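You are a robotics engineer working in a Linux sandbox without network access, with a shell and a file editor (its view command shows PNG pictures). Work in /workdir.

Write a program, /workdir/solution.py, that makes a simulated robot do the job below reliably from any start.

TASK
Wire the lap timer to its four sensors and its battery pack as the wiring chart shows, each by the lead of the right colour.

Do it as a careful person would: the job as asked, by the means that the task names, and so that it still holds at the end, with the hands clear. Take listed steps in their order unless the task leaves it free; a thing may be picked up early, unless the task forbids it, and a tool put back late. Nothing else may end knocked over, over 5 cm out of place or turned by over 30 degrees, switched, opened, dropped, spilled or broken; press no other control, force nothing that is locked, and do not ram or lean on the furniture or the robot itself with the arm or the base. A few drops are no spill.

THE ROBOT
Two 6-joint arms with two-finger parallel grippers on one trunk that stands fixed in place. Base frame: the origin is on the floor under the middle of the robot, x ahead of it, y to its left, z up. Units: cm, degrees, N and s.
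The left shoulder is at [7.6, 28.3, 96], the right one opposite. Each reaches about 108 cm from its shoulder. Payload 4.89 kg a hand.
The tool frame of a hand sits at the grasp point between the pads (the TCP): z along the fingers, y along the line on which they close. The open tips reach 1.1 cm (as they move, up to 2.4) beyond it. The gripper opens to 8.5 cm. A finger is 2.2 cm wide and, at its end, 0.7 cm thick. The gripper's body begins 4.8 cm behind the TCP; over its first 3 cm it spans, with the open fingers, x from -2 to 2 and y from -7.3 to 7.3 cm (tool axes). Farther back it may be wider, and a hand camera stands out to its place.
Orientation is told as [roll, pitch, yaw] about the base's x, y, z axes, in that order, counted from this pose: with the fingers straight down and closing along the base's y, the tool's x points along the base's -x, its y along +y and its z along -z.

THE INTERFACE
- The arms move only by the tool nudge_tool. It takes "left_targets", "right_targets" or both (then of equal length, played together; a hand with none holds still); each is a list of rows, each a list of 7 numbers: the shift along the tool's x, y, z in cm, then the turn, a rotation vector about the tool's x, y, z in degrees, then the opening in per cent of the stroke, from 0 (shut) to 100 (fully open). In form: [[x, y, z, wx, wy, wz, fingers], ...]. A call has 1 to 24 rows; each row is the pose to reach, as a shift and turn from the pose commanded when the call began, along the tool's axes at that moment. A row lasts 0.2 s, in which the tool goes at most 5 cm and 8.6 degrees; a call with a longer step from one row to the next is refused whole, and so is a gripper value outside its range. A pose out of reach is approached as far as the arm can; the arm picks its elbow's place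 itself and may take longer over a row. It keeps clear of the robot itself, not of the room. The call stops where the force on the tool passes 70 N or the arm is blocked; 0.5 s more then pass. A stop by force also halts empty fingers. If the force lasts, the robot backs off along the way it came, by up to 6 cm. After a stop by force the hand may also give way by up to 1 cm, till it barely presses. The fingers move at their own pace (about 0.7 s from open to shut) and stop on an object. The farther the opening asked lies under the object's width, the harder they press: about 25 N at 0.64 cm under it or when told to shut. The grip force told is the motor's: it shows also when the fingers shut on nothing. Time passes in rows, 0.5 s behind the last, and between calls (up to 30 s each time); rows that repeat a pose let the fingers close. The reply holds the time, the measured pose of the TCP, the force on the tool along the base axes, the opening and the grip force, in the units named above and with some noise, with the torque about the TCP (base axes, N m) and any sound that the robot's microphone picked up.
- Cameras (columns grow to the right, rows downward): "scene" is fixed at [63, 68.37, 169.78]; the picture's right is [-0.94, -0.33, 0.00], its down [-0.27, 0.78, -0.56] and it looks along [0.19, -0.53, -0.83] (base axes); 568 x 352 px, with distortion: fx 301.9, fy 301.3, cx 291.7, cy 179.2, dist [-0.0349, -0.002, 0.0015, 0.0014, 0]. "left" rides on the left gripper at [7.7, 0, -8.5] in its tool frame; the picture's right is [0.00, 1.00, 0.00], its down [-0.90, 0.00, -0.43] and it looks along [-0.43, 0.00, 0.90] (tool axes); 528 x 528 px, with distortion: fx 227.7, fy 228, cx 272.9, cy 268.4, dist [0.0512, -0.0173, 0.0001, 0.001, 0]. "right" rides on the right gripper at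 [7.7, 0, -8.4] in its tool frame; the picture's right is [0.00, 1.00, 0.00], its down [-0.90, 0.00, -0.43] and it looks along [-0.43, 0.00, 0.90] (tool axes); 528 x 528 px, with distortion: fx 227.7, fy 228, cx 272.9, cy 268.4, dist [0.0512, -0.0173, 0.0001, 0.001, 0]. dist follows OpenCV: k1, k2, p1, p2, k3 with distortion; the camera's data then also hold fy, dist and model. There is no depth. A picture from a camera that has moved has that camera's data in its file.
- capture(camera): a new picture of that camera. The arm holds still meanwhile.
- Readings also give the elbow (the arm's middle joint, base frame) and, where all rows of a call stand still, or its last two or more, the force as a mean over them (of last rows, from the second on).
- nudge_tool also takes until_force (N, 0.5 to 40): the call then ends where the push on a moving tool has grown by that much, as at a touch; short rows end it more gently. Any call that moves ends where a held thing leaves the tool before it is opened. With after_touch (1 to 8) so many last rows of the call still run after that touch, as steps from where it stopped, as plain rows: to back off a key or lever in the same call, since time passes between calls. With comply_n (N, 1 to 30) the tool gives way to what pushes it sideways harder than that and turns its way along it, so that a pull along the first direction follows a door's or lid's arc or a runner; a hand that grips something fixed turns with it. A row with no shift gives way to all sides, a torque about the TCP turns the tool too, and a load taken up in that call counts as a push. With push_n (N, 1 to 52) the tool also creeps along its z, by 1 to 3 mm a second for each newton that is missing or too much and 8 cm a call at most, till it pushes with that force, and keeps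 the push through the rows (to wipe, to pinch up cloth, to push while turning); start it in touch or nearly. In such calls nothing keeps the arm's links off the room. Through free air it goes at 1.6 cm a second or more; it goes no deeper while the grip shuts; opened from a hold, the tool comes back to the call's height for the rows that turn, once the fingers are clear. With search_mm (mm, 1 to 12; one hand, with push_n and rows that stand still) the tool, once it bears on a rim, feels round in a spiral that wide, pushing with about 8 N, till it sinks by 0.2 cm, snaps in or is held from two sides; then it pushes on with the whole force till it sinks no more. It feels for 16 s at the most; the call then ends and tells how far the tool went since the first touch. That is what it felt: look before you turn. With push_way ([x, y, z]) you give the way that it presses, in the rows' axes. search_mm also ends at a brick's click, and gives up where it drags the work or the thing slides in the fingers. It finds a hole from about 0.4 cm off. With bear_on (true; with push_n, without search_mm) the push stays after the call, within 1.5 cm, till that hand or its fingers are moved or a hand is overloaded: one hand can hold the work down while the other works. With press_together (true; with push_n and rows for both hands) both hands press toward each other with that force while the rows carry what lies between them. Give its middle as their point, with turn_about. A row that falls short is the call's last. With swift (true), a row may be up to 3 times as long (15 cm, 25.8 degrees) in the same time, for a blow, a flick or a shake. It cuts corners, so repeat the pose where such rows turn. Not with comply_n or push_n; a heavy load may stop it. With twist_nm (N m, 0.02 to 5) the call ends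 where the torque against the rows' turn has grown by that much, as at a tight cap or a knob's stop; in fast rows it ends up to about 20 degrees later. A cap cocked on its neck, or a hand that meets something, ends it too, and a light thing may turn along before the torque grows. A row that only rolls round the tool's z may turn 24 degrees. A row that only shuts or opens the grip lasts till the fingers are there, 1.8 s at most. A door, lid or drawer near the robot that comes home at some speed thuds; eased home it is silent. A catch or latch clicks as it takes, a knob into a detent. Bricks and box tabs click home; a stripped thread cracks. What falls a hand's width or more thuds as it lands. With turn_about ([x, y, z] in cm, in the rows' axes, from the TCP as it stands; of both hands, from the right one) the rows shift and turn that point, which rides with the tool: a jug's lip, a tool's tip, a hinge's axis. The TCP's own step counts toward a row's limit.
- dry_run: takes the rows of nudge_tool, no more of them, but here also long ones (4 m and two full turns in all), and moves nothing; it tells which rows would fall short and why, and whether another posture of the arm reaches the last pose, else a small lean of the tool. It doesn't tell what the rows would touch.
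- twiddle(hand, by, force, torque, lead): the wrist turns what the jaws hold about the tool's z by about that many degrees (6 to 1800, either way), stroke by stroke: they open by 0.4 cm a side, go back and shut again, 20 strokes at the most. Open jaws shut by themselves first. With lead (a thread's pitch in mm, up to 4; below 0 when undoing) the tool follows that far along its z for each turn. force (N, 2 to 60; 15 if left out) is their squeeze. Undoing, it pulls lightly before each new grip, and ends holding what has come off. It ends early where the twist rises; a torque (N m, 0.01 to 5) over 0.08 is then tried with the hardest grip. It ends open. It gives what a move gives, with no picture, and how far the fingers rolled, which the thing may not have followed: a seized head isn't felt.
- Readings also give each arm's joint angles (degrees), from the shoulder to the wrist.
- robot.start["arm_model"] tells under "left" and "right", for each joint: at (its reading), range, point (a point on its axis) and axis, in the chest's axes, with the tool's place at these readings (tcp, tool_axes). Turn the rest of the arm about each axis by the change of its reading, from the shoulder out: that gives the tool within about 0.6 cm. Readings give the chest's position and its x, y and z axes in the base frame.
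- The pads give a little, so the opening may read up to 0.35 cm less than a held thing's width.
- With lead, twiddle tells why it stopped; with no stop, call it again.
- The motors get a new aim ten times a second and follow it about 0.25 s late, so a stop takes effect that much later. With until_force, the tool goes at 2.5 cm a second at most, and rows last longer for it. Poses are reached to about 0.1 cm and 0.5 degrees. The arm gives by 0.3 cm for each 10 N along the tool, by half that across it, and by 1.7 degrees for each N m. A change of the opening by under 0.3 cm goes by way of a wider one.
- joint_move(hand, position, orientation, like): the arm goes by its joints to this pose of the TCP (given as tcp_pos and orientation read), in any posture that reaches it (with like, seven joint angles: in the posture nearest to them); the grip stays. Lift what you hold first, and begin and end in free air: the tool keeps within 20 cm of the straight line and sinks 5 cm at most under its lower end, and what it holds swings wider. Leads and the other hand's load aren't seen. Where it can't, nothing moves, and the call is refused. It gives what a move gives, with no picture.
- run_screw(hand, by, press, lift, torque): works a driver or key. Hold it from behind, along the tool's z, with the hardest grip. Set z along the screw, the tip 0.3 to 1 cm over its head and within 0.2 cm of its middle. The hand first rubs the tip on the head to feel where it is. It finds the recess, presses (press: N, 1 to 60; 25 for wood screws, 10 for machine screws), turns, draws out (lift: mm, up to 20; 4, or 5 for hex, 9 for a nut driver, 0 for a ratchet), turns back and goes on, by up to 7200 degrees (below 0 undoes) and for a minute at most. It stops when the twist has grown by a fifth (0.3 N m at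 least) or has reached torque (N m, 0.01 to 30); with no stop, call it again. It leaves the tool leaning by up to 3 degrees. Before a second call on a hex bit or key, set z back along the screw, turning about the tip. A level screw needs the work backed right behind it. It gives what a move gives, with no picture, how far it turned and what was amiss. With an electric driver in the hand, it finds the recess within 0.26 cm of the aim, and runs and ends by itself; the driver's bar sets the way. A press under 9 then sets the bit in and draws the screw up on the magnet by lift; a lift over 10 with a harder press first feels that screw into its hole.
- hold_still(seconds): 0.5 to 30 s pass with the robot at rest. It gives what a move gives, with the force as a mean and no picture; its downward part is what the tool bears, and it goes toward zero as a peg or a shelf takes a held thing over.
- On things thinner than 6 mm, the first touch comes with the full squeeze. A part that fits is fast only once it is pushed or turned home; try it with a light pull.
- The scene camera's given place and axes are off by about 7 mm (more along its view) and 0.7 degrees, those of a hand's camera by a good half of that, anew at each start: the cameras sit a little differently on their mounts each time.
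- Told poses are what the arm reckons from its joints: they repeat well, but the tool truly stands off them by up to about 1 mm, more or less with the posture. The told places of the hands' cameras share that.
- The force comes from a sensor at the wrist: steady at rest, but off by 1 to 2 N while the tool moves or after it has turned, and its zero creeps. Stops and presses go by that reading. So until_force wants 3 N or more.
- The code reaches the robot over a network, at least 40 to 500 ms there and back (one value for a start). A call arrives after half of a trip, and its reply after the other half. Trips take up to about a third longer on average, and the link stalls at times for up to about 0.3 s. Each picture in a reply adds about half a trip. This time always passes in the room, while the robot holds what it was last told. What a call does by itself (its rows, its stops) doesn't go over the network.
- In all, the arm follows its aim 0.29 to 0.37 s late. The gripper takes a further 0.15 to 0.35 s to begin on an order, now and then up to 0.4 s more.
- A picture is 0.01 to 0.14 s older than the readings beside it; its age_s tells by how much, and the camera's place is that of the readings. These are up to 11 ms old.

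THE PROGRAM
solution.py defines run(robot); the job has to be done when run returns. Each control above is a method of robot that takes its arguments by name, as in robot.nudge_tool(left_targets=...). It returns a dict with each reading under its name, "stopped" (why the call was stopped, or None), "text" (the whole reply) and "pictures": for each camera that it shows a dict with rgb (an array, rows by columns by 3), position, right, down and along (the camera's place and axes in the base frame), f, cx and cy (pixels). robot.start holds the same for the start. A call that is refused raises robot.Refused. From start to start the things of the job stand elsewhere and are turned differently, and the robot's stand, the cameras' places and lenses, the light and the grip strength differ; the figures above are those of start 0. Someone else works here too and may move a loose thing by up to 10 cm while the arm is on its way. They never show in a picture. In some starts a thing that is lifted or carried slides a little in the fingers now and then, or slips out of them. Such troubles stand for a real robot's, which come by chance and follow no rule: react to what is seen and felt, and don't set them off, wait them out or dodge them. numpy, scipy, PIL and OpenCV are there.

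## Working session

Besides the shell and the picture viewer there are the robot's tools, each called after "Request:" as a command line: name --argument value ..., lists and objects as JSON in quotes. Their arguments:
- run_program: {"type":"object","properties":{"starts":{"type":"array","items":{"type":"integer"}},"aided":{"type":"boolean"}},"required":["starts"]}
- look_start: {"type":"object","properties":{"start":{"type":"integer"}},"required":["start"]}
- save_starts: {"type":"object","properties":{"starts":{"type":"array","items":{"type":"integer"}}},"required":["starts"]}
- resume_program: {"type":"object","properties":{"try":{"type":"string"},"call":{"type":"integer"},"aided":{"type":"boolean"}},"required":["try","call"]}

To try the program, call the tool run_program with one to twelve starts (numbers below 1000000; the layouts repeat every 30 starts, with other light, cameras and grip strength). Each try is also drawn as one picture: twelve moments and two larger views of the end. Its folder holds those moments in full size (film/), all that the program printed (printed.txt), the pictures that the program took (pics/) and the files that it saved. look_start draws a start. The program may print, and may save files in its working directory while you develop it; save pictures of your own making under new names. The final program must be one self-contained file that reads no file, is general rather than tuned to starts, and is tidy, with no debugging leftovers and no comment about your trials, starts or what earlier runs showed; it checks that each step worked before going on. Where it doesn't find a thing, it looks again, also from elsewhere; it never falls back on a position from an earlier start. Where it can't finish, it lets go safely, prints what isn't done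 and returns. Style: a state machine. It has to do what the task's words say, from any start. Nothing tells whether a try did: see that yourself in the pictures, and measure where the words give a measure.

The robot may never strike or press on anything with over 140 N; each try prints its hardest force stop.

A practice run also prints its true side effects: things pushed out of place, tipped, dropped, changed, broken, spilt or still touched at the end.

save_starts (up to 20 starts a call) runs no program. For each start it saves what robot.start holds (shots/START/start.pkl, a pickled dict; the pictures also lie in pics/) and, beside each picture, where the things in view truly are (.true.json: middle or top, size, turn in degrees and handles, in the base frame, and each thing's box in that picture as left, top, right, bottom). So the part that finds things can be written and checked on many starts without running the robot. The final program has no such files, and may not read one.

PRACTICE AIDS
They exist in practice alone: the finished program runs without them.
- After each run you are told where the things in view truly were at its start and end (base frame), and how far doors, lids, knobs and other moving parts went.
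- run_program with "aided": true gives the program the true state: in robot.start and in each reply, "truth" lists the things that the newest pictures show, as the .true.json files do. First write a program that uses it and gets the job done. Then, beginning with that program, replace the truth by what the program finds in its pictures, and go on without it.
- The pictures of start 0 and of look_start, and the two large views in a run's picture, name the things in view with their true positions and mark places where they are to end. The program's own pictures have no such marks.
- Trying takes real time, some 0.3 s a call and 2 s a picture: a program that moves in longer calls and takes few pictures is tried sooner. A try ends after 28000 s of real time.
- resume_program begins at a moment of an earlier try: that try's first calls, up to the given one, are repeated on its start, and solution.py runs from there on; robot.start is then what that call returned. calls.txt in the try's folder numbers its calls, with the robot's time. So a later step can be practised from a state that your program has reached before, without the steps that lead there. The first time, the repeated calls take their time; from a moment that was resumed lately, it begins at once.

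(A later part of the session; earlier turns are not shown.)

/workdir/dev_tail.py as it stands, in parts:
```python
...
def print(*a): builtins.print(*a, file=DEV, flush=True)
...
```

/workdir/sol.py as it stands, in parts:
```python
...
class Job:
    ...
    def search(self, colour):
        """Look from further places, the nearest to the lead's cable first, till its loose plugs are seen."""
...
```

```bash
cd /workdir && cat src/i_job.py
```

```text
# ---------------------------------------------------------------- the job

class State(enum.Enum):
    CALIBRATE = enum.auto()
    FIND_DEVICES = enum.auto()
    READ_CHART = enum.auto()
    SURVEY = enum.auto()
    CHOOSE = enum.auto()
    APPROACH = enum.auto()
    PICK = enum.auto()
    FETCH = enum.auto()
    CARRY = enum.auto()
    INSERT = enum.auto()
    SET_ASIDE = enum.auto()
    LAY_DOWN = enum.auto()
    LET_GO = enum.auto()
    INSPECT = enum.auto()
    PRESS_HOME = enum.auto()
    FINISH = enum.auto()
    DONE = enum.auto()


class Job:
    """The state machine. Each state is the method of its name, and returns the next state."""
    TRIES_PER_LEAD, PUSHES, INSPECTIONS = 14, 4, 4

    def __init__(self, robot):
        self.hands = self.left, self.right = [Hand(robot, name) for name in HANDS]
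        self.hand = self.left
        self.row = self.space = self.planner = self.wiring = self.table = self.grasp = self.held = None
        self.label_views, self.failures, self.strained = [], [], set()
        self.tries = dict.fromkeys(COLOURS, 0)
        self.colour, self.inspections = None, 0

    def run(self):
        state = State.CALIBRATE
        while state is not State.DONE:
            state = getattr(self, state.name.lower())()

    # ------------------------------------------------------------ looking

    def other(self, hand):
        return self.right if hand is self.left else self.left

    def rest_pose(self, hand):
        return Pose(hand.arm.base + [58.0, 6.0 * hand.arm.side, 4.0], 15.0, 0.0)

    def look_ahead(self, tcp, tilt):
        """A picture from the free air before the devices, with the other hand out of the way."""
        hand = self.left if tcp[1] > -16 else self.right
        for mover, goal in ((self.other(hand), self.rest_pose(self.other(hand))), (hand, Pose(np.array(tcp), tilt, 0.0))):
            if np.linalg.norm(mover.pose.tcp - goal.tcp) > 1:
                mover.move(goal)
        return hand.look()

    def travel(self, hand, goal, opening=STROKE):
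        """Bring an empty hand to a pose; whether it got there."""
        if np.linalg.norm(hand.pose.tcp - goal.tcp) < 0.1 and abs(hand.pose.tilt - goal.tilt) < 1:
            return True
        for width in (opening, min(opening, 2.2)):
            route = self.planner.travel_route(hand, goal, width)
            if route:
                hand.opening = width
                return hand.move(*route)
        return False

    def overlook(self, hand, side, depths):
        """The first of some poses high over the table that keeps well clear of the chart."""
        poses = [Pose(self.row.point(depth, side, 24), 0.0, self.row.yaw) for depth in depths]
        return next((pose for pose in poses if self.space.room(hand.arm, [pose], STROKE) > 3), poses[-1])

    def post(self, hand):
        """Where a hand waits and overlooks its side of the table."""
        return self.overlook(hand, self.row.local(hand.arm.base)[1], (3, -2, -8))

    def send(self, hand, goal, opening=STROKE):
        """Bring an empty hand to a pose, once the other is out of its way; whether it got there."""
        other = self.other(hand)
        post = self.post(other)
        self.travel(other, post)
        return np.linalg.norm(other.tcp - post.tcp) < 8 and self.travel(hand, goal, opening)

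    def look_from(self, hand, pose):
        """A picture from a pose, or None if the hand cannot go there."""
        if self.space.room(hand.arm, [pose], STROKE) < 1.5:
            return None
        return hand.look() if self.send(hand, pose) else None

    def add_look(self, hand, pose):
        view = self.look_from(hand, pose)
        if view is not None:
            self.table.add(Sight(view, self.space))

    def search(self, colour):
        """Look from further places, the nearest to the lead's cable first, till its loose plugs are seen."""
        places = []
        for hand in self.hands:
            outer = self.row.local(hand.arm.base)[1]
            end = hand.arm.side * (hand.arm.side * self.row.local(self.row.boxes)[:, 1]).max()
            for depth, side, height, tilt, yaw in ((12, outer, 21, 22, 0), (10, outer + 12 * hand.arm.side, 21, 22, 0),
                                                   (6, end + 8 * hand.arm.side, 19, 0, -50 * hand.arm.side),
                                                   (-8, end, 19, 0, 0), (-12, outer, 19, 0, 0)):
                places.append((hand, Pose(self.row.point(depth, side, height), tilt, self.row.yaw + yaw)))
        beads = self.table.cable(colour)
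        if len(beads):
            places.sort(key=lambda place: np.linalg.norm(beads[:, :2] - place[1].tcp[:2], axis=1).min())
        for hand, pose in places[:5] if len(beads) else places:
            if len(self.table.loose(colour)) >= len(self.open_sockets(colour)):
                return
            self.add_look(hand, pose)

    def open_sockets(self, colour):
        return [socket for socket in self.wiring[colour] if socket not in self.space.plugged]

    def open_leads(self):
        return [colour for colour in COLOURS if self.open_sockets(colour) and self.tries[colour] < self.TRIES_PER_LEAD]

    # ------------------------------------------------------------ states

    def calibrate(self):
        """Learn how each hand's camera sits on its mount, from the finger pads against the table."""
        for hand in (self.right, self.left):
            hand.move(self.rest_pose(hand))
        for hand in (self.left, self.right):
            for x, side, z in ((60, 40, 90), (60, 30, 90), (58, 35, 94), (62, 46, 89), (58, 24, 89), (64, 38, 96)):
                if len(hand.mounts) < 3:
                    hand.move(Pose(np.array([x, side * hand.arm.side, z], float), 0.0, 0.0))
                    hand.look()
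            hand.move(self.rest_pose(hand))
        return State.FIND_DEVICES

    def find_devices(self):
        for x, y, z in ((66, -6, 94), (66, 4, 94), (66, -15, 94), (60, -6, 97), (72, -6, 96)):
            row = find_row(self.look_ahead((x, y, z), 40.0))
            if row is None:
                continue
            sides = row.local(row.boxes)[:, 1]
            self.label_views = [self.look_ahead(row.point(-11, side, 12), 50.0)
                                for side in (sides.max() - 4, 0, sides.min() + 6)]
            self.row = refine_row(row, self.label_views)
            if self.row is not None:
                return State.READ_CHART
        print("The lap timer and its five devices were not found.")
        return State.FINISH

    def read_chart(self):
        for depth, side, height in ((-13, -3, 34), (-13, 8, 34), (-13, -13, 34), (-20, -3, 36), (-8, -3, 38)):
            view = self.look_ahead(self.row.point(depth, side, height), 75.0)
            chart = find_chart(view, self.row)
            self.wiring = None if chart is None else read_chart(view, chart, self.label_views, self.row)
            if self.wiring is not None:
                self.space = Space(self.row, chart)
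                self.planner = Planner(self.space, self.hands)
                self.hand = min(self.hands, key=lambda hand: abs(hand.pose.tcp[1]))
                return State.SURVEY
            for socket in self.row.sockets[[PORTS, PORTS // 2, -1]]:
                self.label_views.append(self.look_ahead(socket - 10 * self.row.inward + 9 * UP - side / 4 * self.row.leftward, 50.0))
        print("The wiring chart could not be read.")
        return State.FINISH

    def survey(self):
        self.table = TableMap(self.space)
        self.add_look(self.hand, self.overlook(self.hand, -3, (-7, -11, -15)))
        for hand in (self.hand, self.other(self.hand)):
            self.add_look(hand, self.post(hand))
        return State.CHOOSE

    def choose(self):
        """Go on with a lead that is begun; else take one that is easy to pick up and lies near the front."""
        colours = self.open_leads()
        if not colours:
            return State.INSPECT
        self.colour = min(colours, key=lambda colour: (
            self.tries[colour] // 5, len(self.open_sockets(colour)),
            min((grasp.cost + 0.1 * self.row.local(grasp.point)[0] for grasp in self.plug_grasps(colour)), default=np.inf)))
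        self.search(self.colour)
        self.grasp = self.plug_grasp()
        if self.grasp is None or self.grasp.cost > TUG_COST:
            self.grasp = self.cable_grasp() or self.grasp
        self.tries[self.colour] += 1 if self.grasp else 3
        if self.grasp is None:
            return State.SURVEY
        return State.FETCH if self.grasp.drop else State.APPROACH

    def anchor(self):
        """The socket that already holds the lead in hand, or None."""
        return next((self.row.sockets[socket] for socket in self.wiring[self.colour] if socket in self.space.plugged), None)

    def doubt(self, grasp):
        """What failed grasps of the same kind at about the same place add to the cost of this one."""
        return sum(5 if failed.hand is grasp.hand else 2.5 for failed in self.failures
                   if failed.colour == grasp.colour and (failed.plug is None) == (grasp.plug is None)
                   and np.linalg.norm(failed.point - grasp.point) < 4)

    def loose_plugs(self, colour):
        return self.table.loose(colour)[:len(self.open_sockets(colour))]

    def socket_for(self, plug):
        return self.planner.nearest(self.open_sockets(plug.colour), plug.middle)

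    def plug_grasps(self, colour):
        """The best few ways to take each loose plug of a lead."""
        grasps = [replace(grasp, cost=grasp.cost + self.doubt(grasp)) for plug in self.loose_plugs(colour) for hand in self.hands
                  for grasp in self.planner.plug_grasps(self.table, plug, self.socket_for(plug), [hand])[:3]]
        return sorted(grasps, key=lambda grasp: grasp.cost)

    def plug_grasp(self):
        for grasp in self.plug_grasps(self.colour):
            if grasp.socket is None:
                grasp.spot = self.planner.relay_spot(self.table, grasp, self.socket_for(grasp.plug), self.anchor())
            if grasp.socket is not None or grasp.spot is not None:
                return grasp
        return None

    def cable_grasp(self):
        """A pull at the cable that brings a hidden, hemmed-in, distant or hanging plug into the open."""
        plugs, beads, anchor = self.loose_plugs(self.colour), self.table.cable(self.colour), self.anchor()
        if len(beads) < 4:
            return None
        lengths = along_cable(beads, beads[0] if anchor is None else anchor)
        end = plugs[0].middle if plugs else beads[lengths.argmax()]
        hanging = None if plugs or anchor is None else self.planner.hanging_grasp(self.table, self.colour, anchor)
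        lying = (grasp for grasp in self.planner.cable_grasps(self.table, self.colour, end) if not self.doubt(grasp))
        for grasp in [hanging] if hanging and self.doubt(hanging) < 15 else itertools.islice(lying, 12):
            length = LEAD_LENGTH if plugs or grasp.drop else min(LEAD_LENGTH, lengths.max() + 4)
            grasp.spot = self.planner.tug_spot(self.table, grasp, end, anchor, length)
            if grasp.spot is not None:
                return grasp
        return None

    def give_up_grasp(self, reason):
        print(f"{self.colour} lead: {reason}")
        self.failures.append(self.grasp)
        lifted = self.hand.opening == 0 and self.hand.width > 0.1 and self.hand.tcp[2] > self.grasp.pose.tcp[2] + 1.2
        return State.SET_ASIDE if lifted else State.LET_GO

    def approach(self):
        """Hover over the place of the grasp, and see from near that the lead still lies there."""
        self.hand = hand = self.grasp.hand
        for _ in range(3):
            if not self.send(hand, self.grasp.hover, self.grasp.opening):
                return self.give_up_grasp("the hand did not get over it")
            near = TableMap(self.space)
            near.add(Sight(hand.look(), self.space))
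            grasp = self.seen_again(near)
            if grasp is None:
                return self.give_up_grasp("it is not where it was seen")
            shift = np.linalg.norm(grasp.point - self.grasp.point)
            if shift > 4:
                self.failures.append(self.grasp)
            shift += abs(grasp.pose.yaw - self.grasp.pose.yaw) / 15
            self.grasp = grasp
            if shift < (2.5 if grasp.plug else 0.8):
                return State.PICK
        return self.give_up_grasp("it keeps shifting")

    def seen_again(self, near):
        """The grasp, set right by a near picture; None if that does not show the thing."""
        old = self.grasp
        if old.plug is None:
            beads = near.cable(self.colour)
            gaps = np.linalg.norm(beads - old.point, axis=1)
            if not len(beads) or gaps.min() > 4:
                return None
            across = heading(old.pose.yaw + 90)
            shift = (beads[gaps < gaps.min() + 0.7].mean(axis=0) - old.point) @ across * across
            if not self.planner.can_stand(self.hand, old.pose.shifted(shift), old.opening):
                return None
            return replace(old, pose=old.pose.shifted(shift), point=old.point + shift)
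        plug = min(near.loose(self.colour), key=lambda plug: np.linalg.norm(plug.middle - old.point), default=None)
        if plug is None or np.linalg.norm(plug.middle - old.point) > 12:
            return None
        for grasp in self.planner.plug_grasps(near, plug, self.socket_for(old.plug), [self.hand]):
            if old.socket is not None and grasp.socket is not None:
                return grasp
            if old.socket is None and (grasp.pose.tilt, grasp.backward) == (old.pose.tilt, old.backward):
                return replace(grasp, spot=old.spot)
        return None

    def touch_down(self, pose):
        """Lower the hand onto the table at a pose; how much higher than that it met something, or None."""
        hand = self.hand
        if not hand.move(pose.at_height(hand.pose.tcp[2])):
            return None
        if hand.move(pose.shifted(1.0 * UP), step=0.5, guard=5.0):
            if hand.move(pose.shifted(-0.7 * UP), step=0.2, guard=3.5):
                return None
        return hand.pose.tcp[2] - pose.tcp[2]

    def pick(self):
        hand, grasp = self.hand, self.grasp
        hand.opening = grasp.opening
        height = self.touch_down(grasp.pose)
        if height is None or height > 0.75:
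            return self.give_up_grasp("the fingers did not get down beside it")
        hand.move(hand.pose.shifted(FINGER_CLEARANCE * UP))
        hand.grip(0.0)
        if not self.holding():
            return self.give_up_grasp(f"the fingers shut to {hand.width:.2f} cm")
        self.held = Held((grasp.point - hand.pose.tcp) @ hand.pose.axes * [1, 0, 1], grasp.pose.tilt)
        return State.CARRY

    def fetch(self):
        """Feel for a cable that hangs from the front edge, a little above its plug, and lift it back over the table."""
        self.hand = hand = self.grasp.hand
        row, (edge, side, _) = self.row, self.row.local(self.grasp.point)
        top = Pose(row.point(edge - 10, side, 14), 50.0, row.yaw)
        if not self.send(hand, top):
            return self.give_up_grasp("the hand did not get to its hanging end")
        hand.opening = STROKE
        for out, aside, higher in ((3, 0, 0), (3, 0, 3), (3, 5, 2), (3, -5, 2), (5.5, 0, 2)):
            pinch = replace(top, tcp=row.point(edge - out, side + aside, min(higher - self.grasp.drop, -4)))
            if hand.move(self.planner.in_lane(pinch, edge - 10), pinch, step=1.5, guard=6.0):
                hand.grip(0.0)
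                if not self.holding():
                    hand.grip(STROKE)
            hand.move(self.planner.in_lane(hand.pose, edge - 9).shifted(3 * UP), step=1.5)
            if self.holding():
                if self.haul([replace(top, tilt=15.0), self.grasp.pose.at_height(top.tcp[2])]) and self.holding():
                    return State.CARRY
                break
        return self.give_up_grasp("its hanging end was not brought up")

    def holding(self):
        low, high = (1.1, 1.6) if self.grasp.plug else (0.1, 0.6)
        return low < self.hand.width < high

    def before_socket(self, hole, gap):
        """The pose that holds the plug level, with its pin so far before a hole."""
        pose = Pose(hole, self.held.tilt, self.row.yaw)
        return pose.shifted(-(PIN_END + gap) * self.row.inward - pose.axes @ self.held.middle)

    def haul(self, route):
        """Carry a lead along a route, and note the sockets at which a snag or a pull at the cable may have drawn."""
        arrived = self.hand.move(*route, step=2.0, guard=6.0)
        if not arrived and self.holding():
            self.strained.update(self.space.plugged)
        elif self.grasp.plug is None:
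            self.strained.update(self.space.plugged.keys() & self.wiring[self.colour])
        return arrived

    def carry(self):
        hand, grasp = self.hand, self.grasp
        goal = grasp.spot or self.before_socket(self.row.sockets[grasp.socket], 3.0)
        route = None
        if grasp.plug and self.anchor() is None:
            far_socket = next(socket for socket in self.wiring[self.colour] if socket != self.socket_for(grasp.plug))
            route = self.planner.high_route(self.table, grasp, goal, far_socket)
        route = route or self.planner.low_route(hand, goal)
        if route is None:
            return self.give_up_grasp("there is no room to carry it")
        if not self.haul(route) or not self.holding():
            return self.give_up_grasp("it caught on something" if self.holding() else "it slipped in the fingers")
        return State.LAY_DOWN if grasp.spot else State.INSERT

    def insert(self):
        """Aim by a picture of the hole and the held plug, and push till it snaps in; a miss tells where the pin is."""
        hand, socket = self.hand, self.grasp.socket
        hole = self.row.sockets[socket]
        for _ in range(self.PUSHES):
            if not hand.move(self.before_socket(hole - 0.5 * UP, 3.0), step=1.0, guard=6.0) or not self.holding():
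                break
            view = hand.look()
            seen = see_hole(view, self.row, self.row.sockets[socket], 0.45)
            hole = hole if seen is None else seen
            self.held = self.held.seen(view, self.colour) or self.held
            if self.space.room(hand.arm, [self.before_socket(hole, 0.0)], 1.4) < 0:
                break
            if self.push_in(hole):
                self.space.plugged[socket] = self.colour
                return State.LET_GO
            gap = self.gap_to(hole)
            hand.move(hand.pose.shifted(-3 * self.row.inward), step=1.0)
            if not -0.45 < gap < 0.9:
                break
            self.held.middle = self.held.middle + gap * self.held.axes[0]
        return self.give_up_grasp("its plug did not go into the socket")

    def gap_to(self, hole):
        return (self.before_socket(hole, 0.0).tcp - self.hand.tcp) @ self.row.inward

    def push_in(self, hole):
        """Push the pin at a hole, and on if it sticks half-way in or has not met the end; whether it snapped in."""
        hand = self.hand
        if not hand.move(self.before_socket(hole, 2.5), self.before_socket(hole, 0.6), step=0.5, guard=6.0):
            return False
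        met_end = not hand.move(self.before_socket(hole, -2.0), step=0.16, guard=17.0)
        snapped = hand.heard("snap")
        if snapped and not met_end:
            hand.move(hand.pose.shifted(1.5 * self.row.inward), step=0.16, guard=12.0)
        elif not snapped and -1.2 < self.gap_to(hole) < -0.45:
            hand.move(hand.pose.shifted(1.5 * self.row.inward), step=0.16, guard=22.0)
        return snapped or hand.heard("snap")

    def set_aside(self):
        """Bring what the fingers still hold to a bare place or back to where it lay, to begin anew from there."""
        hand, grasp = self.hand, self.grasp
        bare = grasp.plug and self.planner.relay_spot(self.table, grasp, self.socket_for(grasp.plug), self.anchor())
        for grasp.spot in filter(None, (bare, grasp.pose)):
            route = self.planner.low_route(hand, grasp.spot)
            if route and self.haul(route):
                return State.LAY_DOWN
        return State.LET_GO

    def lay_down(self):
        if self.touch_down(self.grasp.spot) is not None:
            self.hand.move(self.hand.pose.shifted(0.1 * UP))
        return State.LET_GO

    def let_go(self):
        """Open the fingers and lift them clear."""
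        hand = self.hand
        hand.grip(max(2.2, hand.opening))
        hand.move(hand.pose.at_height(max(hand.pose.tcp[2], self.row.table + 10)), step=1.5)
        return State.SURVEY

    def inspect(self):
        """Look at each socket from the front, and take up again what is not plugged in."""
        self.inspections += 1
        sides = self.row.local(self.row.boxes)[:, 1]
        for hand, side in ((self.left, sides.max() - 4), (self.left, 0), (self.right, sides.min() + 6)):
            view = self.look_from(hand, Pose(self.row.point(-11, side, 13), 45.0, self.row.yaw))
            self.hand = hand
            for socket in list(self.space.plugged) if view is not None else []:
                if see_hole(view, self.row, self.row.sockets[socket], 0.35) is not None:
                    print(f"{self.space.plugged.pop(socket)} lead: a plug has come out")
        if self.inspections >= self.INSPECTIONS:
            return State.FINISH
        if self.open_leads():
            return State.SURVEY
        if any(hand.popped for hand in self.hands):
            self.strained.update(self.space.plugged)
        return State.PRESS_HOME if self.strained else State.FINISH

    def press_home(self):
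        """Take hold of each plug that may have been drawn at, and push it to the end of its socket."""
        sockets, self.strained = self.space.plugged.keys() & self.strained, set()
        self.left.popped = self.right.popped = False
        for socket in sorted(sockets, key=lambda socket: self.row.sockets[socket, 1]):
            colour = self.space.plugged.pop(socket)
            if not self.press(socket):
                print(f"{colour} lead: a plug could not be pressed home again")
            self.space.plugged[socket] = colour
        return State.INSPECT

    def press(self, socket):
        hands = self.planner.by_nearness(self.row.sockets[socket])
        self.hand = hand = next((hand for hand in hands if self.planner.can_insert(hand, 20, socket)), hands[0])
        pose = self.planner.insert_pose(hand, 20, socket, -0.5)
        if not self.send(hand, pose.shifted(HOVER * UP), 2.4):
            return False
        pressed = False
        if hand.move(pose, step=0.5, guard=5.0):
            hand.grip(0.0)
            pressed = hand.width > 1.1 and not hand.move(pose.shifted(2.0 * self.row.inward), step=0.16, guard=17.0)
        self.let_go()
        return pressed

    def finish(self):
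        for hand in self.hands:
            if self.planner is None:
                hand.move(self.rest_pose(hand))
            else:
                self.travel(hand, self.rest_pose(hand))
        undone = [colour for colour in COLOURS if self.wiring is None or self.open_sockets(colour)]
        print("Not done: the " + ", ".join(undone) + " lead(s)." if undone else "All five leads are plugged in.")
        return State.DONE


def run(robot):
    Job(robot).run()
```

```bash
cd /workdir && cat src/h_plan.py
```

```text
# ---------------------------------------------------------------- planning

HOVER, TRAVEL_HEIGHT, CARRY_HEIGHT, HIGH_SIDE = 5.0, 19.0, 8.5, 56.0
LANE, SAFE_LANE, INNER_LANE = -11.5, -9.5, -7.0
INSERT_TILTS, OTHER_TILTS = (20, 25, 15, 30, 10, 35), (0, 40)
FINGER_CLEARANCE, TUG_COST, STIFF_LENGTH = 0.13, 7.0, 7.0


@dataclass
class Grasp:
    """A way to take a plug, or its cable at some distance (trail) from it, and where to bring it.

    Backward: the plug points against the hand's heading. Drop: how far below the table's edge a hanging cable is taken.
    """
    hand: Hand
    pose: Pose
    opening: float
    colour: str
    point: np.ndarray
    cost: float
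    plug: Plug = None
    backward: bool = False
    trail: float = 0.0
    drop: float = 0.0
    socket: int = None
    spot: Pose = None

    @property
    def hover(self):
        return self.pose.shifted(HOVER * UP)


def grasp_pose(arm, point, table, tilt, yaw):
    """The pose in which the fingers stand on the table on both sides of a barrel's middle."""
    axes = leaning(tilt, yaw)
    front, back = axes @ [-PAD_HALF_WIDTH, 0, TIP_SHUT], axes @ [PAD_HALF_WIDTH, 0, TIP_SHUT]
    tcp = point + 0.8 * heading(yaw) - front
    return arm.pose(np.r_[tcp[:2], table - back[2]], tilt, yaw)


def cable_pose(arm, point, table, tilt, yaw):
    """The pose in which the lowest corners of the fingers stand on both sides of a point of a cable."""
    tcp = np.r_[point[:2], table] - leaning(tilt, yaw) @ [PAD_HALF_WIDTH * min(tilt / 15, 1), 0, TIP_SHUT]
    return arm.pose(tcp, tilt, yaw)


class Planner:
    """Chooses grasps, places to lay a plug down, and routes."""

    def __init__(self, space, hands):
        self.space, self.row, self.hands = space, space.row, hands

    def insert_pose(self, hand, tilt, socket, gap):
        """About where a hand is when it holds a plug's pin so far before a socket."""
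        middle = self.row.sockets[socket] - (PIN_END + gap) * self.row.inward
        return grasp_pose(hand.arm, middle, middle[2] - BARREL_RADIUS, tilt, self.row.yaw)

    def can_insert(self, hand, tilt, socket):
        return tilt in INSERT_TILTS and hand.arm.reaches(self.insert_pose(hand, tilt, socket, -2.0), 0.5)

    def can_stand(self, hand, pose, opening):
        """Whether a hand can go straight down to a pose on the table, and up from it again."""
        return self.space.room(hand.arm, [pose.shifted(rise * UP) for rise in (0.0, 3.0, 6.5)], opening) > 0.3

    def nearest(self, sockets, point):
        return min(sockets, key=lambda index: np.linalg.norm(self.row.sockets[index] - point))

    def by_nearness(self, point):
        return sorted(self.hands, key=lambda hand: abs(hand.arm.base[1] - point[1]))

    def can_take(self, spot, yaw, socket):
        """Whether a hand could bring a plug that lies about there to a socket."""
        return any(self.can_insert(hand, tilt, socket) and all(
            self.can_stand(hand, grasp_pose(hand.arm, spot + shift * self.row.leftward, self.row.table, tilt, yaw), 4.0)
            for shift in (-3, 3)) for hand in self.hands for tilt in INSERT_TILTS)

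    def plug_grasps(self, table, plug, socket, hands):
        """The ways to take a plug, the best first; each with the socket if the hand can bring it there."""
        grasps = []
        for opening in (2.9, 2.2):
            clutter = table.clutter(plug.middle, plug.yaw, BARREL_RADIUS + 0.15, opening / 2 + PAD_THICKNESS + 0.2)
            for hand, tilt, backward in itertools.product(hands, INSERT_TILTS + OTHER_TILTS, (False, True)):
                pose = grasp_pose(hand.arm, plug.middle, self.row.table, tilt, plug.yaw + 180 * backward)
                if self.can_stand(hand, pose, opening):
                    direct = not backward and self.can_insert(hand, tilt, socket)
                    cost = (min(clutter, 8) + 3 * (not direct) + backward + abs(tilt - 20) / 20 + 0.5 * (opening < 2.5)
                            + 0.3 * (hand.arm.side * plug.middle[1] < 0) + 3 * (not hand.arm.reaches(pose.shifted(6.5 * UP), 1.0)))
                    grasps.append(Grasp(hand, pose, opening, plug.colour, plug.middle, cost, plug, backward,
                                        socket=socket if direct else None))
        return sorted(grasps, key=lambda grasp: grasp.cost)

    def cable_grasps(self, table, colour, end):
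        """The ways to take a cable, the nearest to the end that is to be moved first."""
        beads = table.cable(colour)
        trails = along_cable(beads, end)
        for index in np.argsort(trails):
            bead = beads[index]
            near = np.linalg.norm(beads - bead, axis=1) < 1.9
            if near.sum() < 4 or any(np.linalg.norm(plug.middle - bead) < 4.2 for plug in table.plugs):
                continue
            offsets = beads[near] - beads[near].mean(axis=0)
            tangent = np.linalg.svd(offsets)[2][0]
            yaw = yaw_of(tangent if offsets @ tangent @ trails[near] < 0 else -tangent)
            if table.clutter(bead, yaw, 0.7, 2.2) > 0.5:
                continue
            for hand, skew, tilt, backward in itertools.product(self.by_nearness(bead), (0, 20, -20, 40, -40), (0, 15, 30),
                                                                (abs(yaw) > 90, abs(yaw) <= 90)):
                pose = cable_pose(hand.arm, bead, self.row.table, tilt, yaw + skew + 180 * backward)
                opening = 2.6 + abs(skew) / 60
                if self.can_stand(hand, pose, opening):
                    yield Grasp(hand, pose, opening, colour, bead, TUG_COST, backward=backward, trail=float(trails[index]))
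                    break

    def hanging_grasp(self, table, colour, anchor):
        """The way to take a cable that runs from a socket over the table's front edge; None if it does not."""
        beads = table.cable(colour)
        at_edge = table.at(table.labels == OFF_TABLE, beads - 1.5 * self.row.inward) > 0
        lengths = np.where(at_edge & (self.row.local(beads)[:, 0] < LANE), along_cable(beads, anchor), np.inf)
        hanging = LEAD_LENGTH - lengths.min()
        if hanging < 9:
            return None
        point, drop = beads[lengths.argmin()], max(hanging - STIFF_LENGTH - 1, 5.0)
        hand = self.by_nearness(point)[0]
        pose = self.in_lane(cable_pose(hand.arm, point, self.row.table, 0, self.row.yaw))
        return Grasp(hand, pose, STROKE, colour, point, TUG_COST, backward=True, trail=hanging - drop, drop=drop)

    def edge_risk(self, points):
        """How much nearer to the table's front edge than is safe for a loose plug these points are."""
        return np.maximum(SAFE_LANE - self.row.local(points)[:, 0], 0)

    def lane_spots(self, table, anchor, slack, lifted=None):
        """Places before the row, within the slack of what holds the lead's other end, with their bare radius."""
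        spots = grid(self.row.point(-14, -60, 0), 1.5 * self.row.inward, 1.5 * self.row.leftward, 7, 81).reshape(-1, 3)
        if anchor is not None:
            spots = spots[np.linalg.norm(spots - anchor, axis=1) < slack]
        return spots, table.at(table.bare_round(lifted), spots)

    def relay_spot(self, table, grasp, socket, anchor):
        """Where to lay a plug so that a hand can take it from there to its socket; None if nowhere."""
        spots, bare = self.lane_spots(table, anchor, LEAD_LENGTH - 12)
        costs = 2 * (4 - np.minimum(bare, 4)) + 0.02 * np.linalg.norm(spots - grasp.point, axis=1) + self.edge_risk(spots)
        for index, turn in itertools.product(np.argsort(costs), (0, 45, -45, 90, -90)):
            yaw = self.row.yaw + turn
            pose = grasp_pose(grasp.hand.arm, spots[index], self.row.table, grasp.pose.tilt, yaw + 180 * grasp.backward)
            if self.can_stand(grasp.hand, pose, 4.0) and self.can_take(spots[index], yaw, socket):
                return pose
        return None

    def landing_path(self, table, grasp, goal, socket):
        """Poses that set the far plug of a hanging lead down and drag it till it lies flat in the open; or None."""
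        spots, bare = self.lane_spots(table, goal.tcp, LEAD_LENGTH - 9, grasp.colour)
        spans = (goal.tcp - spots) @ self.row.leftward
        costs = (8 - np.minimum(bare, 8) + 0.15 * np.abs(np.abs(spans) - (LEAD_LENGTH - 16))
                 + 0.06 * np.linalg.norm(spots - grasp.point, axis=1) + self.edge_risk(spots))
        paths = []
        for index in np.argsort(costs):
            along = np.sign(spans[index]) * self.row.leftward
            path = [self.high_pose(grasp, spots[index] - 11 * along),
                    self.in_lane(Pose(spots[index] + 25 * along + 31 * UP, 30.0, self.row.yaw), INNER_LANE)]
            if abs(path[0].tcp[1]) < HIGH_SIDE and all(grasp.hand.arm.reaches(pose, 0.5) for pose in path):
                if self.can_take(spots[index], yaw_of(-along), socket):
                    return path
                paths.append(path)
            if len(paths) > 25:
                break
        return paths[0] if paths else None

    def high_pose(self, grasp, spot):
        """The pose in which the far plug of a held lead hangs just over a spot."""
        droop = (-3.0 if grasp.backward else 2.0) * self.row.inward
        return Pose(spot + droop + (LEAD_LENGTH + 5) * UP, 30.0 if grasp.backward else 45.0, self.row.yaw)

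    def lifting_path(self, table, grasp):
        """Poses that lift a lead along its own track and round the end of the row; none if it lies before the row."""
        depths, sides, _ = self.row.local(table.cable(grasp.colour)).T
        if not (depths > -2).any():
            return []
        side, ends = np.median(sides[depths > -2]), self.row.local(self.row.boxes)[:, 1]
        side = max(side, ends.max() + 11) if side > 0 else min(side, ends.min() - 11)
        spot = self.row.point(-7, side, 0)
        return [self.high_pose(grasp, np.clip(spot, [0, -HIGH_SIDE, 0], [np.inf, HIGH_SIDE, np.inf]))]

    def tug_spot(self, table, grasp, end, anchor, length):
        """Where to pull a cable so that the plug at its end comes to lie in the open; None if nowhere.

        The first stretch of the cable stands out from the fingers; the rest trails toward where its end lay.
        """
        spots, bare = self.lane_spots(table, anchor, length - 6 - grasp.trail)
        stiff, open_wood, options = min(grasp.trail, STIFF_LENGTH), table.bare_round(), []
        for turn in (0, 45, -45, 90, -90):
            ahead = heading(grasp.pose.yaw + turn + 180 * grasp.backward)
            bends = spots + stiff * ahead
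            spans = np.linalg.norm(end - bends, axis=1, keepdims=True)
            ends = bends + (end - bends) * np.minimum((grasp.trail - stiff) / np.maximum(spans, 0.1), 1)
            costs = (1.5 * (self.edge_risk(spots) + self.edge_risk(ends)) - np.minimum(self.space.distance(ends), 10)
                     - np.minimum(table.at(open_wood, ends), 3) - np.minimum(bare, 1.5) + abs(turn) / 90
                     + 0.02 * np.linalg.norm(spots - grasp.point, axis=1)
                     - (0 if anchor is None else unit(spots - anchor) @ ahead))
            moved = np.linalg.norm(ends - end, axis=1) > 6
            options += zip(costs[moved], spots[moved], itertools.repeat(turn))
        poses = (cable_pose(grasp.hand.arm, spot, self.row.table, grasp.pose.tilt, grasp.pose.yaw + turn)
                 for _, spot, turn in sorted(options, key=lambda option: option[0]))
        return next((pose for pose in poses if self.can_stand(grasp.hand, pose, 4.0)), None)

    def in_lane(self, pose, depth=LANE):
        return pose.shifted((depth - self.row.local(pose.tcp)[0]) * self.row.inward)

    def best_route(self, hand, routes, width, margin):
        """The first of the routes that leaves the margin, else the roomiest that touches nothing; or None.

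        A hand that stands nearer to something, or is stretched farther than is planned for, is still let away.
        """
        spare = 0.0 if hand.arm.reaches(hand.pose) else -2.0
        now = self.space.room(hand.arm, [hand.pose], width, spare)
        best, most = None, np.clip(now - 0.1, -1.5, 0.0)
        for route in routes:
            steps = [step for first, last in zip([hand.pose] + route, route) for step in first.steps_to(last, 1.5, 8.0)]
            room = self.space.room(hand.arm, steps, width, spare)
            if room > most:
                best, most = route, room
                if room >= min(margin, now - 0.1):
                    break
        return best

    def travel_route(self, hand, goal, width):
        """Poses that bring an empty hand to the goal over the devices and round the chart."""
        height = self.row.table + TRAVEL_HEIGHT
        first, last = (pose.at_height(max(pose.tcp[2], height)) for pose in (hand.pose, goal))
        back = [pose.shifted(-6 * self.row.inward) for pose in (first, last)]
        lane = [self.in_lane(pose) for pose in (first, last)]
        middles = [[first, last], [first, back[1]], [back[0], last], back, [first, lane[1]], [lane[0], last],
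                   [first] + lane + [last], [back[0]] + lane + [back[1]]]
        margin = min(1.5, self.space.room(hand.arm, [goal], width) - 0.2)
        return self.best_route(hand, [middle + [goal] for middle in middles], width, margin)

    def ways_out(self, hand):
        """Ways to lift a held lead off the table and, as far as need be, away from the row's end and the chart."""
        outward = np.sign(self.row.local(hand.pose.tcp)[1]) * self.row.leftward
        for height, aside in itertools.product((CARRY_HEIGHT, 11.0, 15.0), (0, 5, 10, 16)):
            lifted = hand.pose.at_height(max(hand.pose.tcp[2], self.row.table + height))
            yield [lifted, lifted.shifted(aside * outward)]

    def low_route(self, hand, goal):
        """Poses that bring a lead low round the row's end and along the lane before it, to end over the goal."""
        last = goal.at_height(self.row.table + CARRY_HEIGHT)
        routes = []
        for way in self.ways_out(hand):
            front = self.in_lane(way[-1]).at_height(min(way[-1].tcp[2], self.row.table + 11))
            middles = [[Pose(front.tcp, goal.tilt, goal.yaw)], [front]]
            if self.row.local(hand.pose.tcp)[0] < -6:
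                middles.insert(0, [])
            routes += [way + middle + [self.in_lane(goal).at_height(front.tcp[2]), last] for middle in middles]
        return self.best_route(hand, routes, 1.4, 2.0)

    def high_route(self, table, grasp, goal, far_socket):
        """Poses that peel a free lead off the table and off other leads, land its far plug and end over the goal."""
        landing = self.landing_path(table, grasp, goal, far_socket)
        if landing is None:
            return None
        last = goal.at_height(self.row.table + CARRY_HEIGHT)
        path = self.lifting_path(table, grasp) + landing + [self.in_lane(last, INNER_LANE).shifted(2 * UP), last]
        return self.best_route(grasp.hand, [way + path for way in self.ways_out(grasp.hand)], 1.4, 2.0)
```

```bash
cd /workdir && cat src/a_head.py src/b_calib.py src/b_hand.py src/g_arms.py; cat dev_tail.py
```

```text
"""Wire the lap timer to its sensors and its battery pack as the wiring chart shows.

Units are cm, degrees and N, in the robot's base frame unless a name says otherwise.
"""
import enum
import functools
import itertools
from dataclasses import dataclass, replace

import cv2
import numpy as np
from scipy import ndimage, optimize
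from scipy.sparse import csgraph
from scipy.spatial.transform import Rotation

HANDS = ("left", "right")
COLOURS = ("red", "green", "blue", "yellow", "white")
UP = np.array([0.0, 0.0, 1.0])
FINGERS_DOWN = np.diag([-1.0, 1.0, -1.0])

# A plug along its axis, from the middle of its barrel: boot, barrel, pin.
BOOT_END, BARREL_END, PIN_END = -2.4, 1.4, 2.4
BARREL_RADIUS, CABLE_RADIUS, LEAD_LENGTH = 0.69, 0.2, 48.0

# The finger pads, in the tool frame.
PAD_HALF_WIDTH, PAD_THICKNESS, PAD_LENGTH = 1.1, 0.7, 3.75
TIP_OPEN, TIP_SHUT, STROKE = 1.1, 2.4, 8.5


# ---------------------------------------------------------------- geometry

def rotation_of(orientation):
    return Rotation.from_euler("xyz", orientation, degrees=True).as_matrix() @ FINGERS_DOWN


def leaning(tilt, yaw):
    """Tool axes with the fingers leaning by tilt from straight down toward the heading yaw."""
    return rotation_of([0.0, -tilt, yaw])


def heading(yaw):
    return np.array([np.cos(np.radians(yaw)), np.sin(np.radians(yaw)), 0.0])


def yaw_of(vector):
    return float(np.degrees(np.arctan2(vector[1], vector[0])))


def wrap(angle):
    return (angle + 180.0) % 360.0 - 180.0


def unit(vector):
    return vector / np.linalg.norm(vector, axis=-1, keepdims=True)


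def turn_between(first, second):
    """Rotation vector, in the first axes, that turns them into the second."""
    return Rotation.from_matrix(first.T @ second).as_rotvec(degrees=True)


def grid(origin, across, down, columns, rows):
    u, v = np.meshgrid(np.arange(columns), np.arange(rows))
    return np.asarray(origin) + u[..., None] * np.asarray(across) + v[..., None] * np.asarray(down)


# ---------------------------------------------------------------- pictures

class View:
    """A picture with the place of its camera and of the tool that carries it."""

    def __init__(self, picture, tcp, axes, width, mount=(0.0,) * 6):
        self.rgb = np.asarray(picture["rgb"], np.float32)
        self.tcp, self.tool_axes, self.width = np.asarray(tcp, float), axes, width
        self.position = np.asarray(picture["position"], float) + axes @ np.asarray(mount[:3])
        left, _, right = np.linalg.svd(np.array([picture[key] for key in ("right", "down", "along")], float).T)
        self.axes = Rotation.from_rotvec(axes @ np.asarray(mount[3:]), degrees=True).as_matrix() @ left @ right
        self.lens = np.array([[picture["f"], 0.0, picture["cx"]],
                              [0.0, picture.get("fy", picture["f"]), picture["cy"]], [0.0, 0.0, 1.0]])
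        self.dist = np.asarray(picture.get("dist", np.zeros(5)), float)
        self.grey = self.rgb.mean(axis=2)

    def project(self, points):
        """Pixels of base-frame points; far outside the picture for those that it cannot show."""
        local = (np.asarray(points, float) - self.position) @ self.axes
        depth = np.maximum(local[..., 2], 1e-3)
        x, y = local[..., 0] / depth, local[..., 1] / depth
        r2 = x * x + y * y
        k1, k2, p1, p2, k3 = self.dist
        gain = 1 + r2 * (k1 + r2 * (k2 + r2 * k3))
        u = self.lens[0, 0] * (x * gain + 2 * p1 * x * y + p2 * (r2 + 2 * x * x)) + self.lens[0, 2]
        v = self.lens[1, 1] * (y * gain + p1 * (r2 + 2 * y * y) + 2 * p2 * x * y) + self.lens[1, 2]
        return np.where((r2 < 3.2)[..., None], np.stack([u, v], -1), -1000.0)

    def rays(self, pixels):
        pixels = np.asarray(pixels, float)
        flat = cv2.undistortPoints(pixels.reshape(-1, 1, 2), self.lens, self.dist).reshape(-1, 2)
        return unit(np.c_[flat, np.ones(len(flat))] @ self.axes.T).reshape(pixels.shape[:-1] + (3,))

    def on_plane(self, pixels, point, normal):
        rays = self.rays(pixels)
        return self.position + rays * ((point - self.position) @ normal / (rays @ normal))[..., None]

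    def from_tool(self, points):
        return self.tcp + np.asarray(points) @ self.tool_axes.T

    def inside(self, pixels, margin=2):
        height, width = self.grey.shape
        return ((pixels >= margin) & (pixels <= np.array([width, height]) - 1 - margin)).all(-1)


def sample(image, pixels, interpolation=cv2.INTER_LINEAR):
    """The image's values at pixels of any array shape; zero outside it."""
    pixels = np.asarray(pixels, np.float32)
    flat = pixels.reshape(-1, 2)
    padded = np.pad(flat, ((0, 512 - len(flat) % 512), (0, 0))).reshape(-1, 512, 2)
    values = cv2.remap(image, padded[..., 0].copy(), padded[..., 1].copy(), interpolation)
    return values.reshape((-1,) + image.shape[2:])[:len(flat)].reshape(pixels.shape[:-1] + image.shape[2:])
def camera_mount(view):
    """Shift and turn of a hand camera off its told place (tool axes), from the open pads' outline, or None."""
    half, back = view.width / 2, TIP_OPEN - PAD_LENGTH
    edges = [((0.55, half, TIP_OPEN), (-0.45, half, TIP_OPEN), (0, -1, 0), 10),
             ((-1.03, half, TIP_OPEN - 0.7), (-1.03, half, back + 1.0), (0, -1, 0), 12),
             ((0.88, half + 0.1, TIP_OPEN), (0.88, half + 0.22, TIP_OPEN), (0, 0, 1), 5)]
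    points, normals = [], []
    for (first, last, outward, count), side in itertools.product(edges, (1, -1)):
        line = view.from_tool(np.linspace(first, last, count) * [1, side, 1])
        pixels = view.project(line)
        normal = unit((pixels[-1] - pixels[0])[::-1] * [1, -1])
        beyond = view.project(line[0] + view.tool_axes @ (np.array(outward) * [1, side, 1] * 0.1)) - pixels[0]
        points.append(line)
        normals.append(np.tile(normal * np.sign(normal @ beyond), (count, 1)))
    points, normals = np.vstack(points), np.vstack(normals)
    level = np.log(cv2.GaussianBlur(view.grey, (0, 0), 0.7) + 12)

    def outline(mount):
        turn = Rotation.from_rotvec(view.tool_axes @ mount[3:], degrees=True).as_matrix()
        return view.project(view.position + (points - view.position - view.tool_axes @ mount[:3]) @ turn)

    steps = np.arange(-1.3, 1.31, 0.065)
    shifts = np.stack(np.meshgrid(steps, steps[4:-4], steps[::2]), -1).reshape(-1, 3)
    pixels = view.project(points - shifts[:, None] @ view.tool_axes.T)
    contrast = np.clip(sample(level, pixels + 1.5 * normals) - sample(level, pixels - 1.5 * normals), -1, 0.7)
    mount = np.r_[shifts[contrast.mean(axis=1).argmax()], 0.0, 0.0, 0.0]
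    reach = np.arange(-3.0, 3.01, 0.25)
    for _ in range(4):
        pixels = outline(mount)
        profile = sample(view.grey, pixels[:, None] + reach[:, None] * normals[:, None], cv2.INTER_CUBIC)
        rise = np.maximum(np.gradient(profile, axis=1), 0) ** 3 + 1e-9
        found = pixels + ((rise @ reach) / rise.sum(axis=1))[:, None] * normals
        fit = optimize.least_squares(lambda m: np.r_[((outline(m) - found) * normals).sum(axis=1), m[3:] / [1.5, 0.2, 1.5]],
                                     mount, loss="soft_l1", f_scale=0.4)
        mount = fit.x
    return mount if np.percentile(np.abs(fit.fun[:-3]), 85) < 0.6 else None
# ---------------------------------------------------------------- the hand's shape

def finger_tip(width):
    """How far the tips reach beyond the TCP at an opening; the fingers swing on 5.7 cm links."""
    return TIP_SHUT - 5.7 + np.sqrt(5.7 ** 2 - (width / 2 - 0.63) ** 2)


@functools.lru_cache(maxsize=64)
def hand_balls(width):
    """Balls (x, y, z, radius; tool frame) that together cover the hand."""
    tip, half = finger_tip(width), width / 2
    knuckle = 5.4 + 0.08 * width
    balls = [(0, 0, -7.6, 2.8), (0, 0, -11.5, 4.4), (0, 0, -15.5, 4.4), (0, 0, -19.5, 4.8),
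             (8.3, 0, -10.2, 2.4), (5.2, 0, -12.2, 1.5), (-4.3, 0, -9.9, 2.3), (-4.3, 0, -12.0, 2.3)]
    for x, y in itertools.product((-1, 1), (-1, 1)):
        balls += [(0.55 * x, y * (half + 0.65), tip - back, 0.72) for back in (0.65, 1.6, 2.5, 3.4)]
        balls += [(0.7 * x, y * (half + 0.9), tip - 4.9, 1.2), (0.7 * x, y * (half + 2.1), tip - 5.2, 1.2),
                  (0.7 * x, y * (half + 2.1 + knuckle) / 2, (tip - 12.5) / 2, 1.4), (0.7 * x, y * knuckle, -7.3, 1.4)]
    return np.array(balls, float)


def behind_hand(view, points):
    """Which points the camera's own hand hides."""
    balls = hand_balls(view.width)
    balls = balls[balls[:, 0] < 4]
    offsets = balls[:, :3] - (view.position - view.tcp) @ view.tool_axes
    rays = unit((np.asarray(points) - view.position) @ view.tool_axes)
    hidden = rays @ offsets.T > np.sqrt((offsets ** 2).sum(axis=1) - (balls[:, 3] + 0.1) ** 2)
    return hidden.any(axis=-1) | (rays[..., 0] < -1.5 * rays[..., 2])
# ---------------------------------------------------------------- moving a hand

# The force sensor's zero shifts as the hand turns, so a call that is guarded by force turns only so far.
GUARDED_TURN = 20.0


class Hand:
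    """One arm with its gripper and camera. It keeps the commanded pose, from which the rows are counted."""

    def __init__(self, robot, name):
        self.robot, self.name, self.reading = robot, name, robot.start
        base = np.add(robot.start["chest position"], robot.start["arm_model"][name]["point"][0])
        self.arm = Arm(1 if name == "left" else -1, base)
        self.opening, self.mounts, self.popped = STROKE, [], False
        self.settle()

    @property
    def tcp(self):
        return np.array(self.reading[self.name + "_tcp_pos"], float)

    @property
    def measured_axes(self):
        return rotation_of(self.reading[self.name + "_orientation"])

    @property
    def width(self):
        return float(self.reading[self.name + "_width"])

    def heard(self, sound):
        return any(sound in line for line in self.reading["text"].splitlines() if "heard" in line)

    def settle(self):
        """Count from where the hand is, after a move that did not end where it was told to."""
        self.axes = self.measured_axes
        yaw = yaw_of(self.axes[:, 1]) - 90
        tilt = np.degrees(np.arctan2(self.axes[:, 2] @ heading(yaw), -self.axes[2, 2]))
        self.pose = self.arm.pose(self.tcp, float(tilt), yaw)

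    def play(self, poses, guard=None):
        """Go through the poses, one a row; False if the hand is stopped or falls short."""
        options = {"until_force": guard} if guard else {}
        percent = 100.0 * self.opening / STROKE
        while poses:
            turned = [np.linalg.norm(turn_between(self.axes, pose.axes)) for pose in poses[:20]]
            count = next((index + 1 for index, turn in enumerate(turned) if guard and turn > GUARDED_TURN), 20)
            part, poses = poses[:count], poses[count:]
            rows = [[*map(float, (pose.tcp - self.pose.tcp) @ self.axes), *map(float, turn_between(self.axes, pose.axes)),
                     percent] for pose in part]
            try:
                self.reading = self.robot.nudge_tool(**{self.name + "_targets": rows}, **options)
            except self.robot.Refused:
                return False
            self.popped |= self.heard("pop")
            self.pose, self.axes = part[-1], part[-1].axes
            short = (np.linalg.norm(self.tcp - self.pose.tcp) > 0.8
                     or np.linalg.norm(turn_between(self.axes, self.measured_axes)) > 4)
            if self.reading["stopped"] or short:
                self.settle()
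                return False
        return True

    def move(self, *goals, step=4.0, guard=None):
        """Go through the goals in straight lines, pausing at each so that no corner is cut."""
        poses = []
        for start, goal in zip((self.pose,) + goals, goals):
            poses += start.steps_to(goal, step, 7.5) + [goal]
        return self.play(poses, guard)

    def grip(self, opening):
        self.opening = opening
        self.play([self.pose] * 2)

    def look(self):
        picture = self.robot.capture(camera=self.name)["pictures"][self.name]
        if len(self.mounts) < 5 and self.width > STROKE - 0.2:
            mount = camera_mount(View(picture, self.tcp, self.measured_axes, self.width))
            self.mounts += [] if mount is None else [mount]
        mount = np.median(self.mounts, axis=0) if self.mounts else np.zeros(6)
        return View(picture, self.tcp, self.measured_axes, self.width, mount)


# ================= development logging (not part of the final program)
import pickle, time, traceback, builtins
DEV = open('dev.txt', 'w')
def print(*a): builtins.print(*a, file=DEV, flush=True)
np.set_printoptions(precision=2, suppress=True, linewidth=160)
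DEV_DROPS, DEV_EDGE, DEV_PULL, DEV_TUGS = 1, (2,), (), 5
class Spy:
    def __init__(self, robot):
        self.robot, self.start, self.log, self.n, self.time, self.truth = robot, robot.start, [], 0, 0.0, robot.start.get("truth")
        self.Refused = robot.Refused; self.state = ""
        self.rng = np.random.default_rng(int(np.asarray(robot.start["pictures"]["scene"]["rgb"], int).sum())); self.drops = DEV_DROPS
    def nudge_tool(self, **kw):
        key = next(k for k in kw if k.endswith("_targets")); hits = np.nonzero(self.rng.random(len(kw[key])) < 0.008)[0]
        if self.state == "carry" and self.drops and len(hits):
            self.drops -= 1
            r = self.call(**{**kw, key: kw[key][:hits[0] + 1]}); print("   ", self.n, "DROP at", np.round(r[key[:-8] + "_tcp_pos"]))
            self.call(**{key: [[0, 0, 0, 0, 0, 0, 28]] * 2})
            return {**self.call(**{key: [[0, 0, 0, 0, 0, 0, 0]] * 2}), "stopped": "dropped"}
        return self.call(**kw)
    def call(self, **kw):
        self.n += 1
        r = self.robot.nudge_tool(**kw); self.time = r["time"]; self.last = r
        heard = [l for l in r["text"].splitlines() if "heard" in l]
        self.log.append(dict(n=self.n, state=self.state, kw=kw, reading={k: v for k, v in r.items() if k not in ("pictures", "truth")}))
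        if heard or (r["stopped"] and self.state not in ("pick", "insert", "lay_down")): print("   ", self.n, self.state, (r["stopped"] or "")[:90], heard)
        return r
    def capture(self, camera):
        self.n += 1
        r = self.robot.capture(camera=camera); self.truth = r.get("truth")
        self.log.append(dict(n=self.n, state=self.state, arm=camera, pic=r["pictures"][camera], truth=self.truth,
                             reading={k: v for k, v in self.last.items() if k not in ("pictures", "truth")}))
        return r
class DevJob(Job):
    def note(self, *words, **values):
        print("   ", self.spy.n, *words, {k: np.round(np.asarray(v, float), 2).tolist() for k, v in values.items()})
    carries = snaps = tugs = 0
    def plug_grasp(self):
        if self.tugs < DEV_TUGS and self.loose_plugs(self.colour) and self.spy.rng.random() < 0.35:
            self.tugs += 1; print("   ", self.spy.n, "FORCED TUG"); return None
        return super().plug_grasp()
    def carry(self):
        h = self.hand
        if not self.grasp.plug or self.anchor() is None: return super().carry()
        self.carries += 1
        if self.carries not in DEV_EDGE: return super().carry()
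        route = self.planner.low_route(h, self.planner.in_lane(h.pose))
        if route is None: return super().carry()
        side = route[-1].tcp[1] if self.anchor() is None else np.clip(route[-1].tcp[1], self.anchor()[1] - 22, self.anchor()[1] + 22)
        h.move(*route, Pose(np.array([self.spy.rng.uniform(53, 60), side, 80]), 10, route[-1].yaw), step=2.0, guard=6.0)
        print("   ", self.spy.n, "EDGE DROP at", np.round(h.tcp)); h.grip(2.4); h.grip(0)
        return self.give_up_grasp("slipped")
    def push_in(self, hole):
        ok = super().push_in(hole); self.snaps += ok
        self.note("push", gap=self.gap_to(hole), hole=hole - self.row.sockets[self.grasp.socket], tilt=self.held.tilt - self.grasp.pose.tilt, ok=ok)
        if ok and self.snaps in DEV_PULL:
            self.hand.move(self.hand.pose.shifted(-(0.65 if self.snaps == DEV_PULL[0] else 2.0) * self.row.inward), step=0.2); self.hand.popped = True
            print("   ", self.spy.n, "PULLED")
        return ok
    def run(self):
        state, t0 = State.CALIBRATE, time.time()
        while state is not State.DONE:
            name = self.spy.state = state.name.lower(); k = len(self.spy.log)
            state = getattr(self, name)()
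            g = self.grasp
            for e in self.spy.log[k:]:
                if "pic" in e: e.update(colour=self.colour, held=self.held and (self.held.middle, self.held.tilt), socket=g and g.socket, plugged=dict(self.space.plugged) if self.space else {}, tilt=g and g.pose.tilt)
            if name == "read_chart": print(self.wiring, self.row.ports[2], self.space and self.space.chart, [len(h.mounts) for h in self.hands])
            if name == "choose" and state is not State.INSPECT:
                print(self.spy.n, f"t={self.spy.time:.0f} wall={time.time() - t0:.0f}", self.colour, g and (g.hand.name, "plug" if g.plug else f"cable {g.trail:.0f} drop {g.drop:.0f}", g.point[:2], f"tilt {g.pose.tilt} yaw {g.pose.yaw:.0f} back {g.backward} cost {g.cost:.1f}", g.socket, g.spot and (g.spot.tcp[:2], round(g.spot.yaw))))
                self.maps.append((self.spy.n, self.table.labels.astype(np.int8), [(p.colour, p.middle, p.yaw, p.score) for p in self.table.plugs]))
            if name == "fetch": self.note("fetched", w=self.hand.width, calls=len(self.spy.log) - k)
            if name == "pick": self.note("picked", w=self.hand.width, dz=self.hand.tcp[2] - g.pose.tcp[2], cost=g.cost, tilt=g.pose.tilt)
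            if DEV_STOP(self, name): break
        builtins.print(self.tries, self.space and len(self.space.plugged))
        print("end", self.spy.n, f"t={self.spy.time:.0f} wall={time.time() - t0:.0f}", self.tries)
def DEV_STOP(job, name): return False
def run(robot):
    spy = Spy(robot); job = DevJob(spy); job.spy = spy; job.maps = []
    try: job.run()
    except Exception: builtins.print('CRASH'); print(traceback.format_exc())
    finally:
        r = job.row
        pickle.dump(dict(log=spy.log, maps=job.maps, row=r and (r.ports, r.boxes, r.yaw), chart=job.space and job.space.chart, mounts={h.name: h.mounts for h in job.hands}), open("log.pkl", "wb"))
```

```bash
cd /workdir && python3 - <<'E'
import glob,re,collections
st=collections.Counter(); shift=0
for f in sorted(glob.glob('runs/*/dev.txt')):
    if int(f.split('/')[1][:3])<14: continue
    L=open(f).read().splitlines(); cur=None
    for l in L:
        m=re.search(r"'cable \d+.*tilt (\d+)",l)
        if m and 'drop 0' in l or (m and 'drop' not in l): cur=m.group(1); continue
        if re.match(r"\d+ t=",l): cur=None
        if 'keeps shifting' in l: print(f,l)
        m=re.search(r"picked \{'w': (-?[\d.]+)",l)
        if m and cur is not None:
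            st[(cur,float(m.group(1))>0.1 and float(m.group(1))<0.6)]+=1; cur=None
print(st)
E
```

```text
runs/015_start23/dev.txt yellow lead: it keeps shifting
runs/015_start23/dev.txt yellow lead: it keeps shifting
runs/027_start10/dev.txt red lead: it keeps shifting
Counter({('0', True): 86, ('30', True): 6, ('15', True): 5, ('15', False): 3, ('0', False): 2, ('30', False): 1})
```

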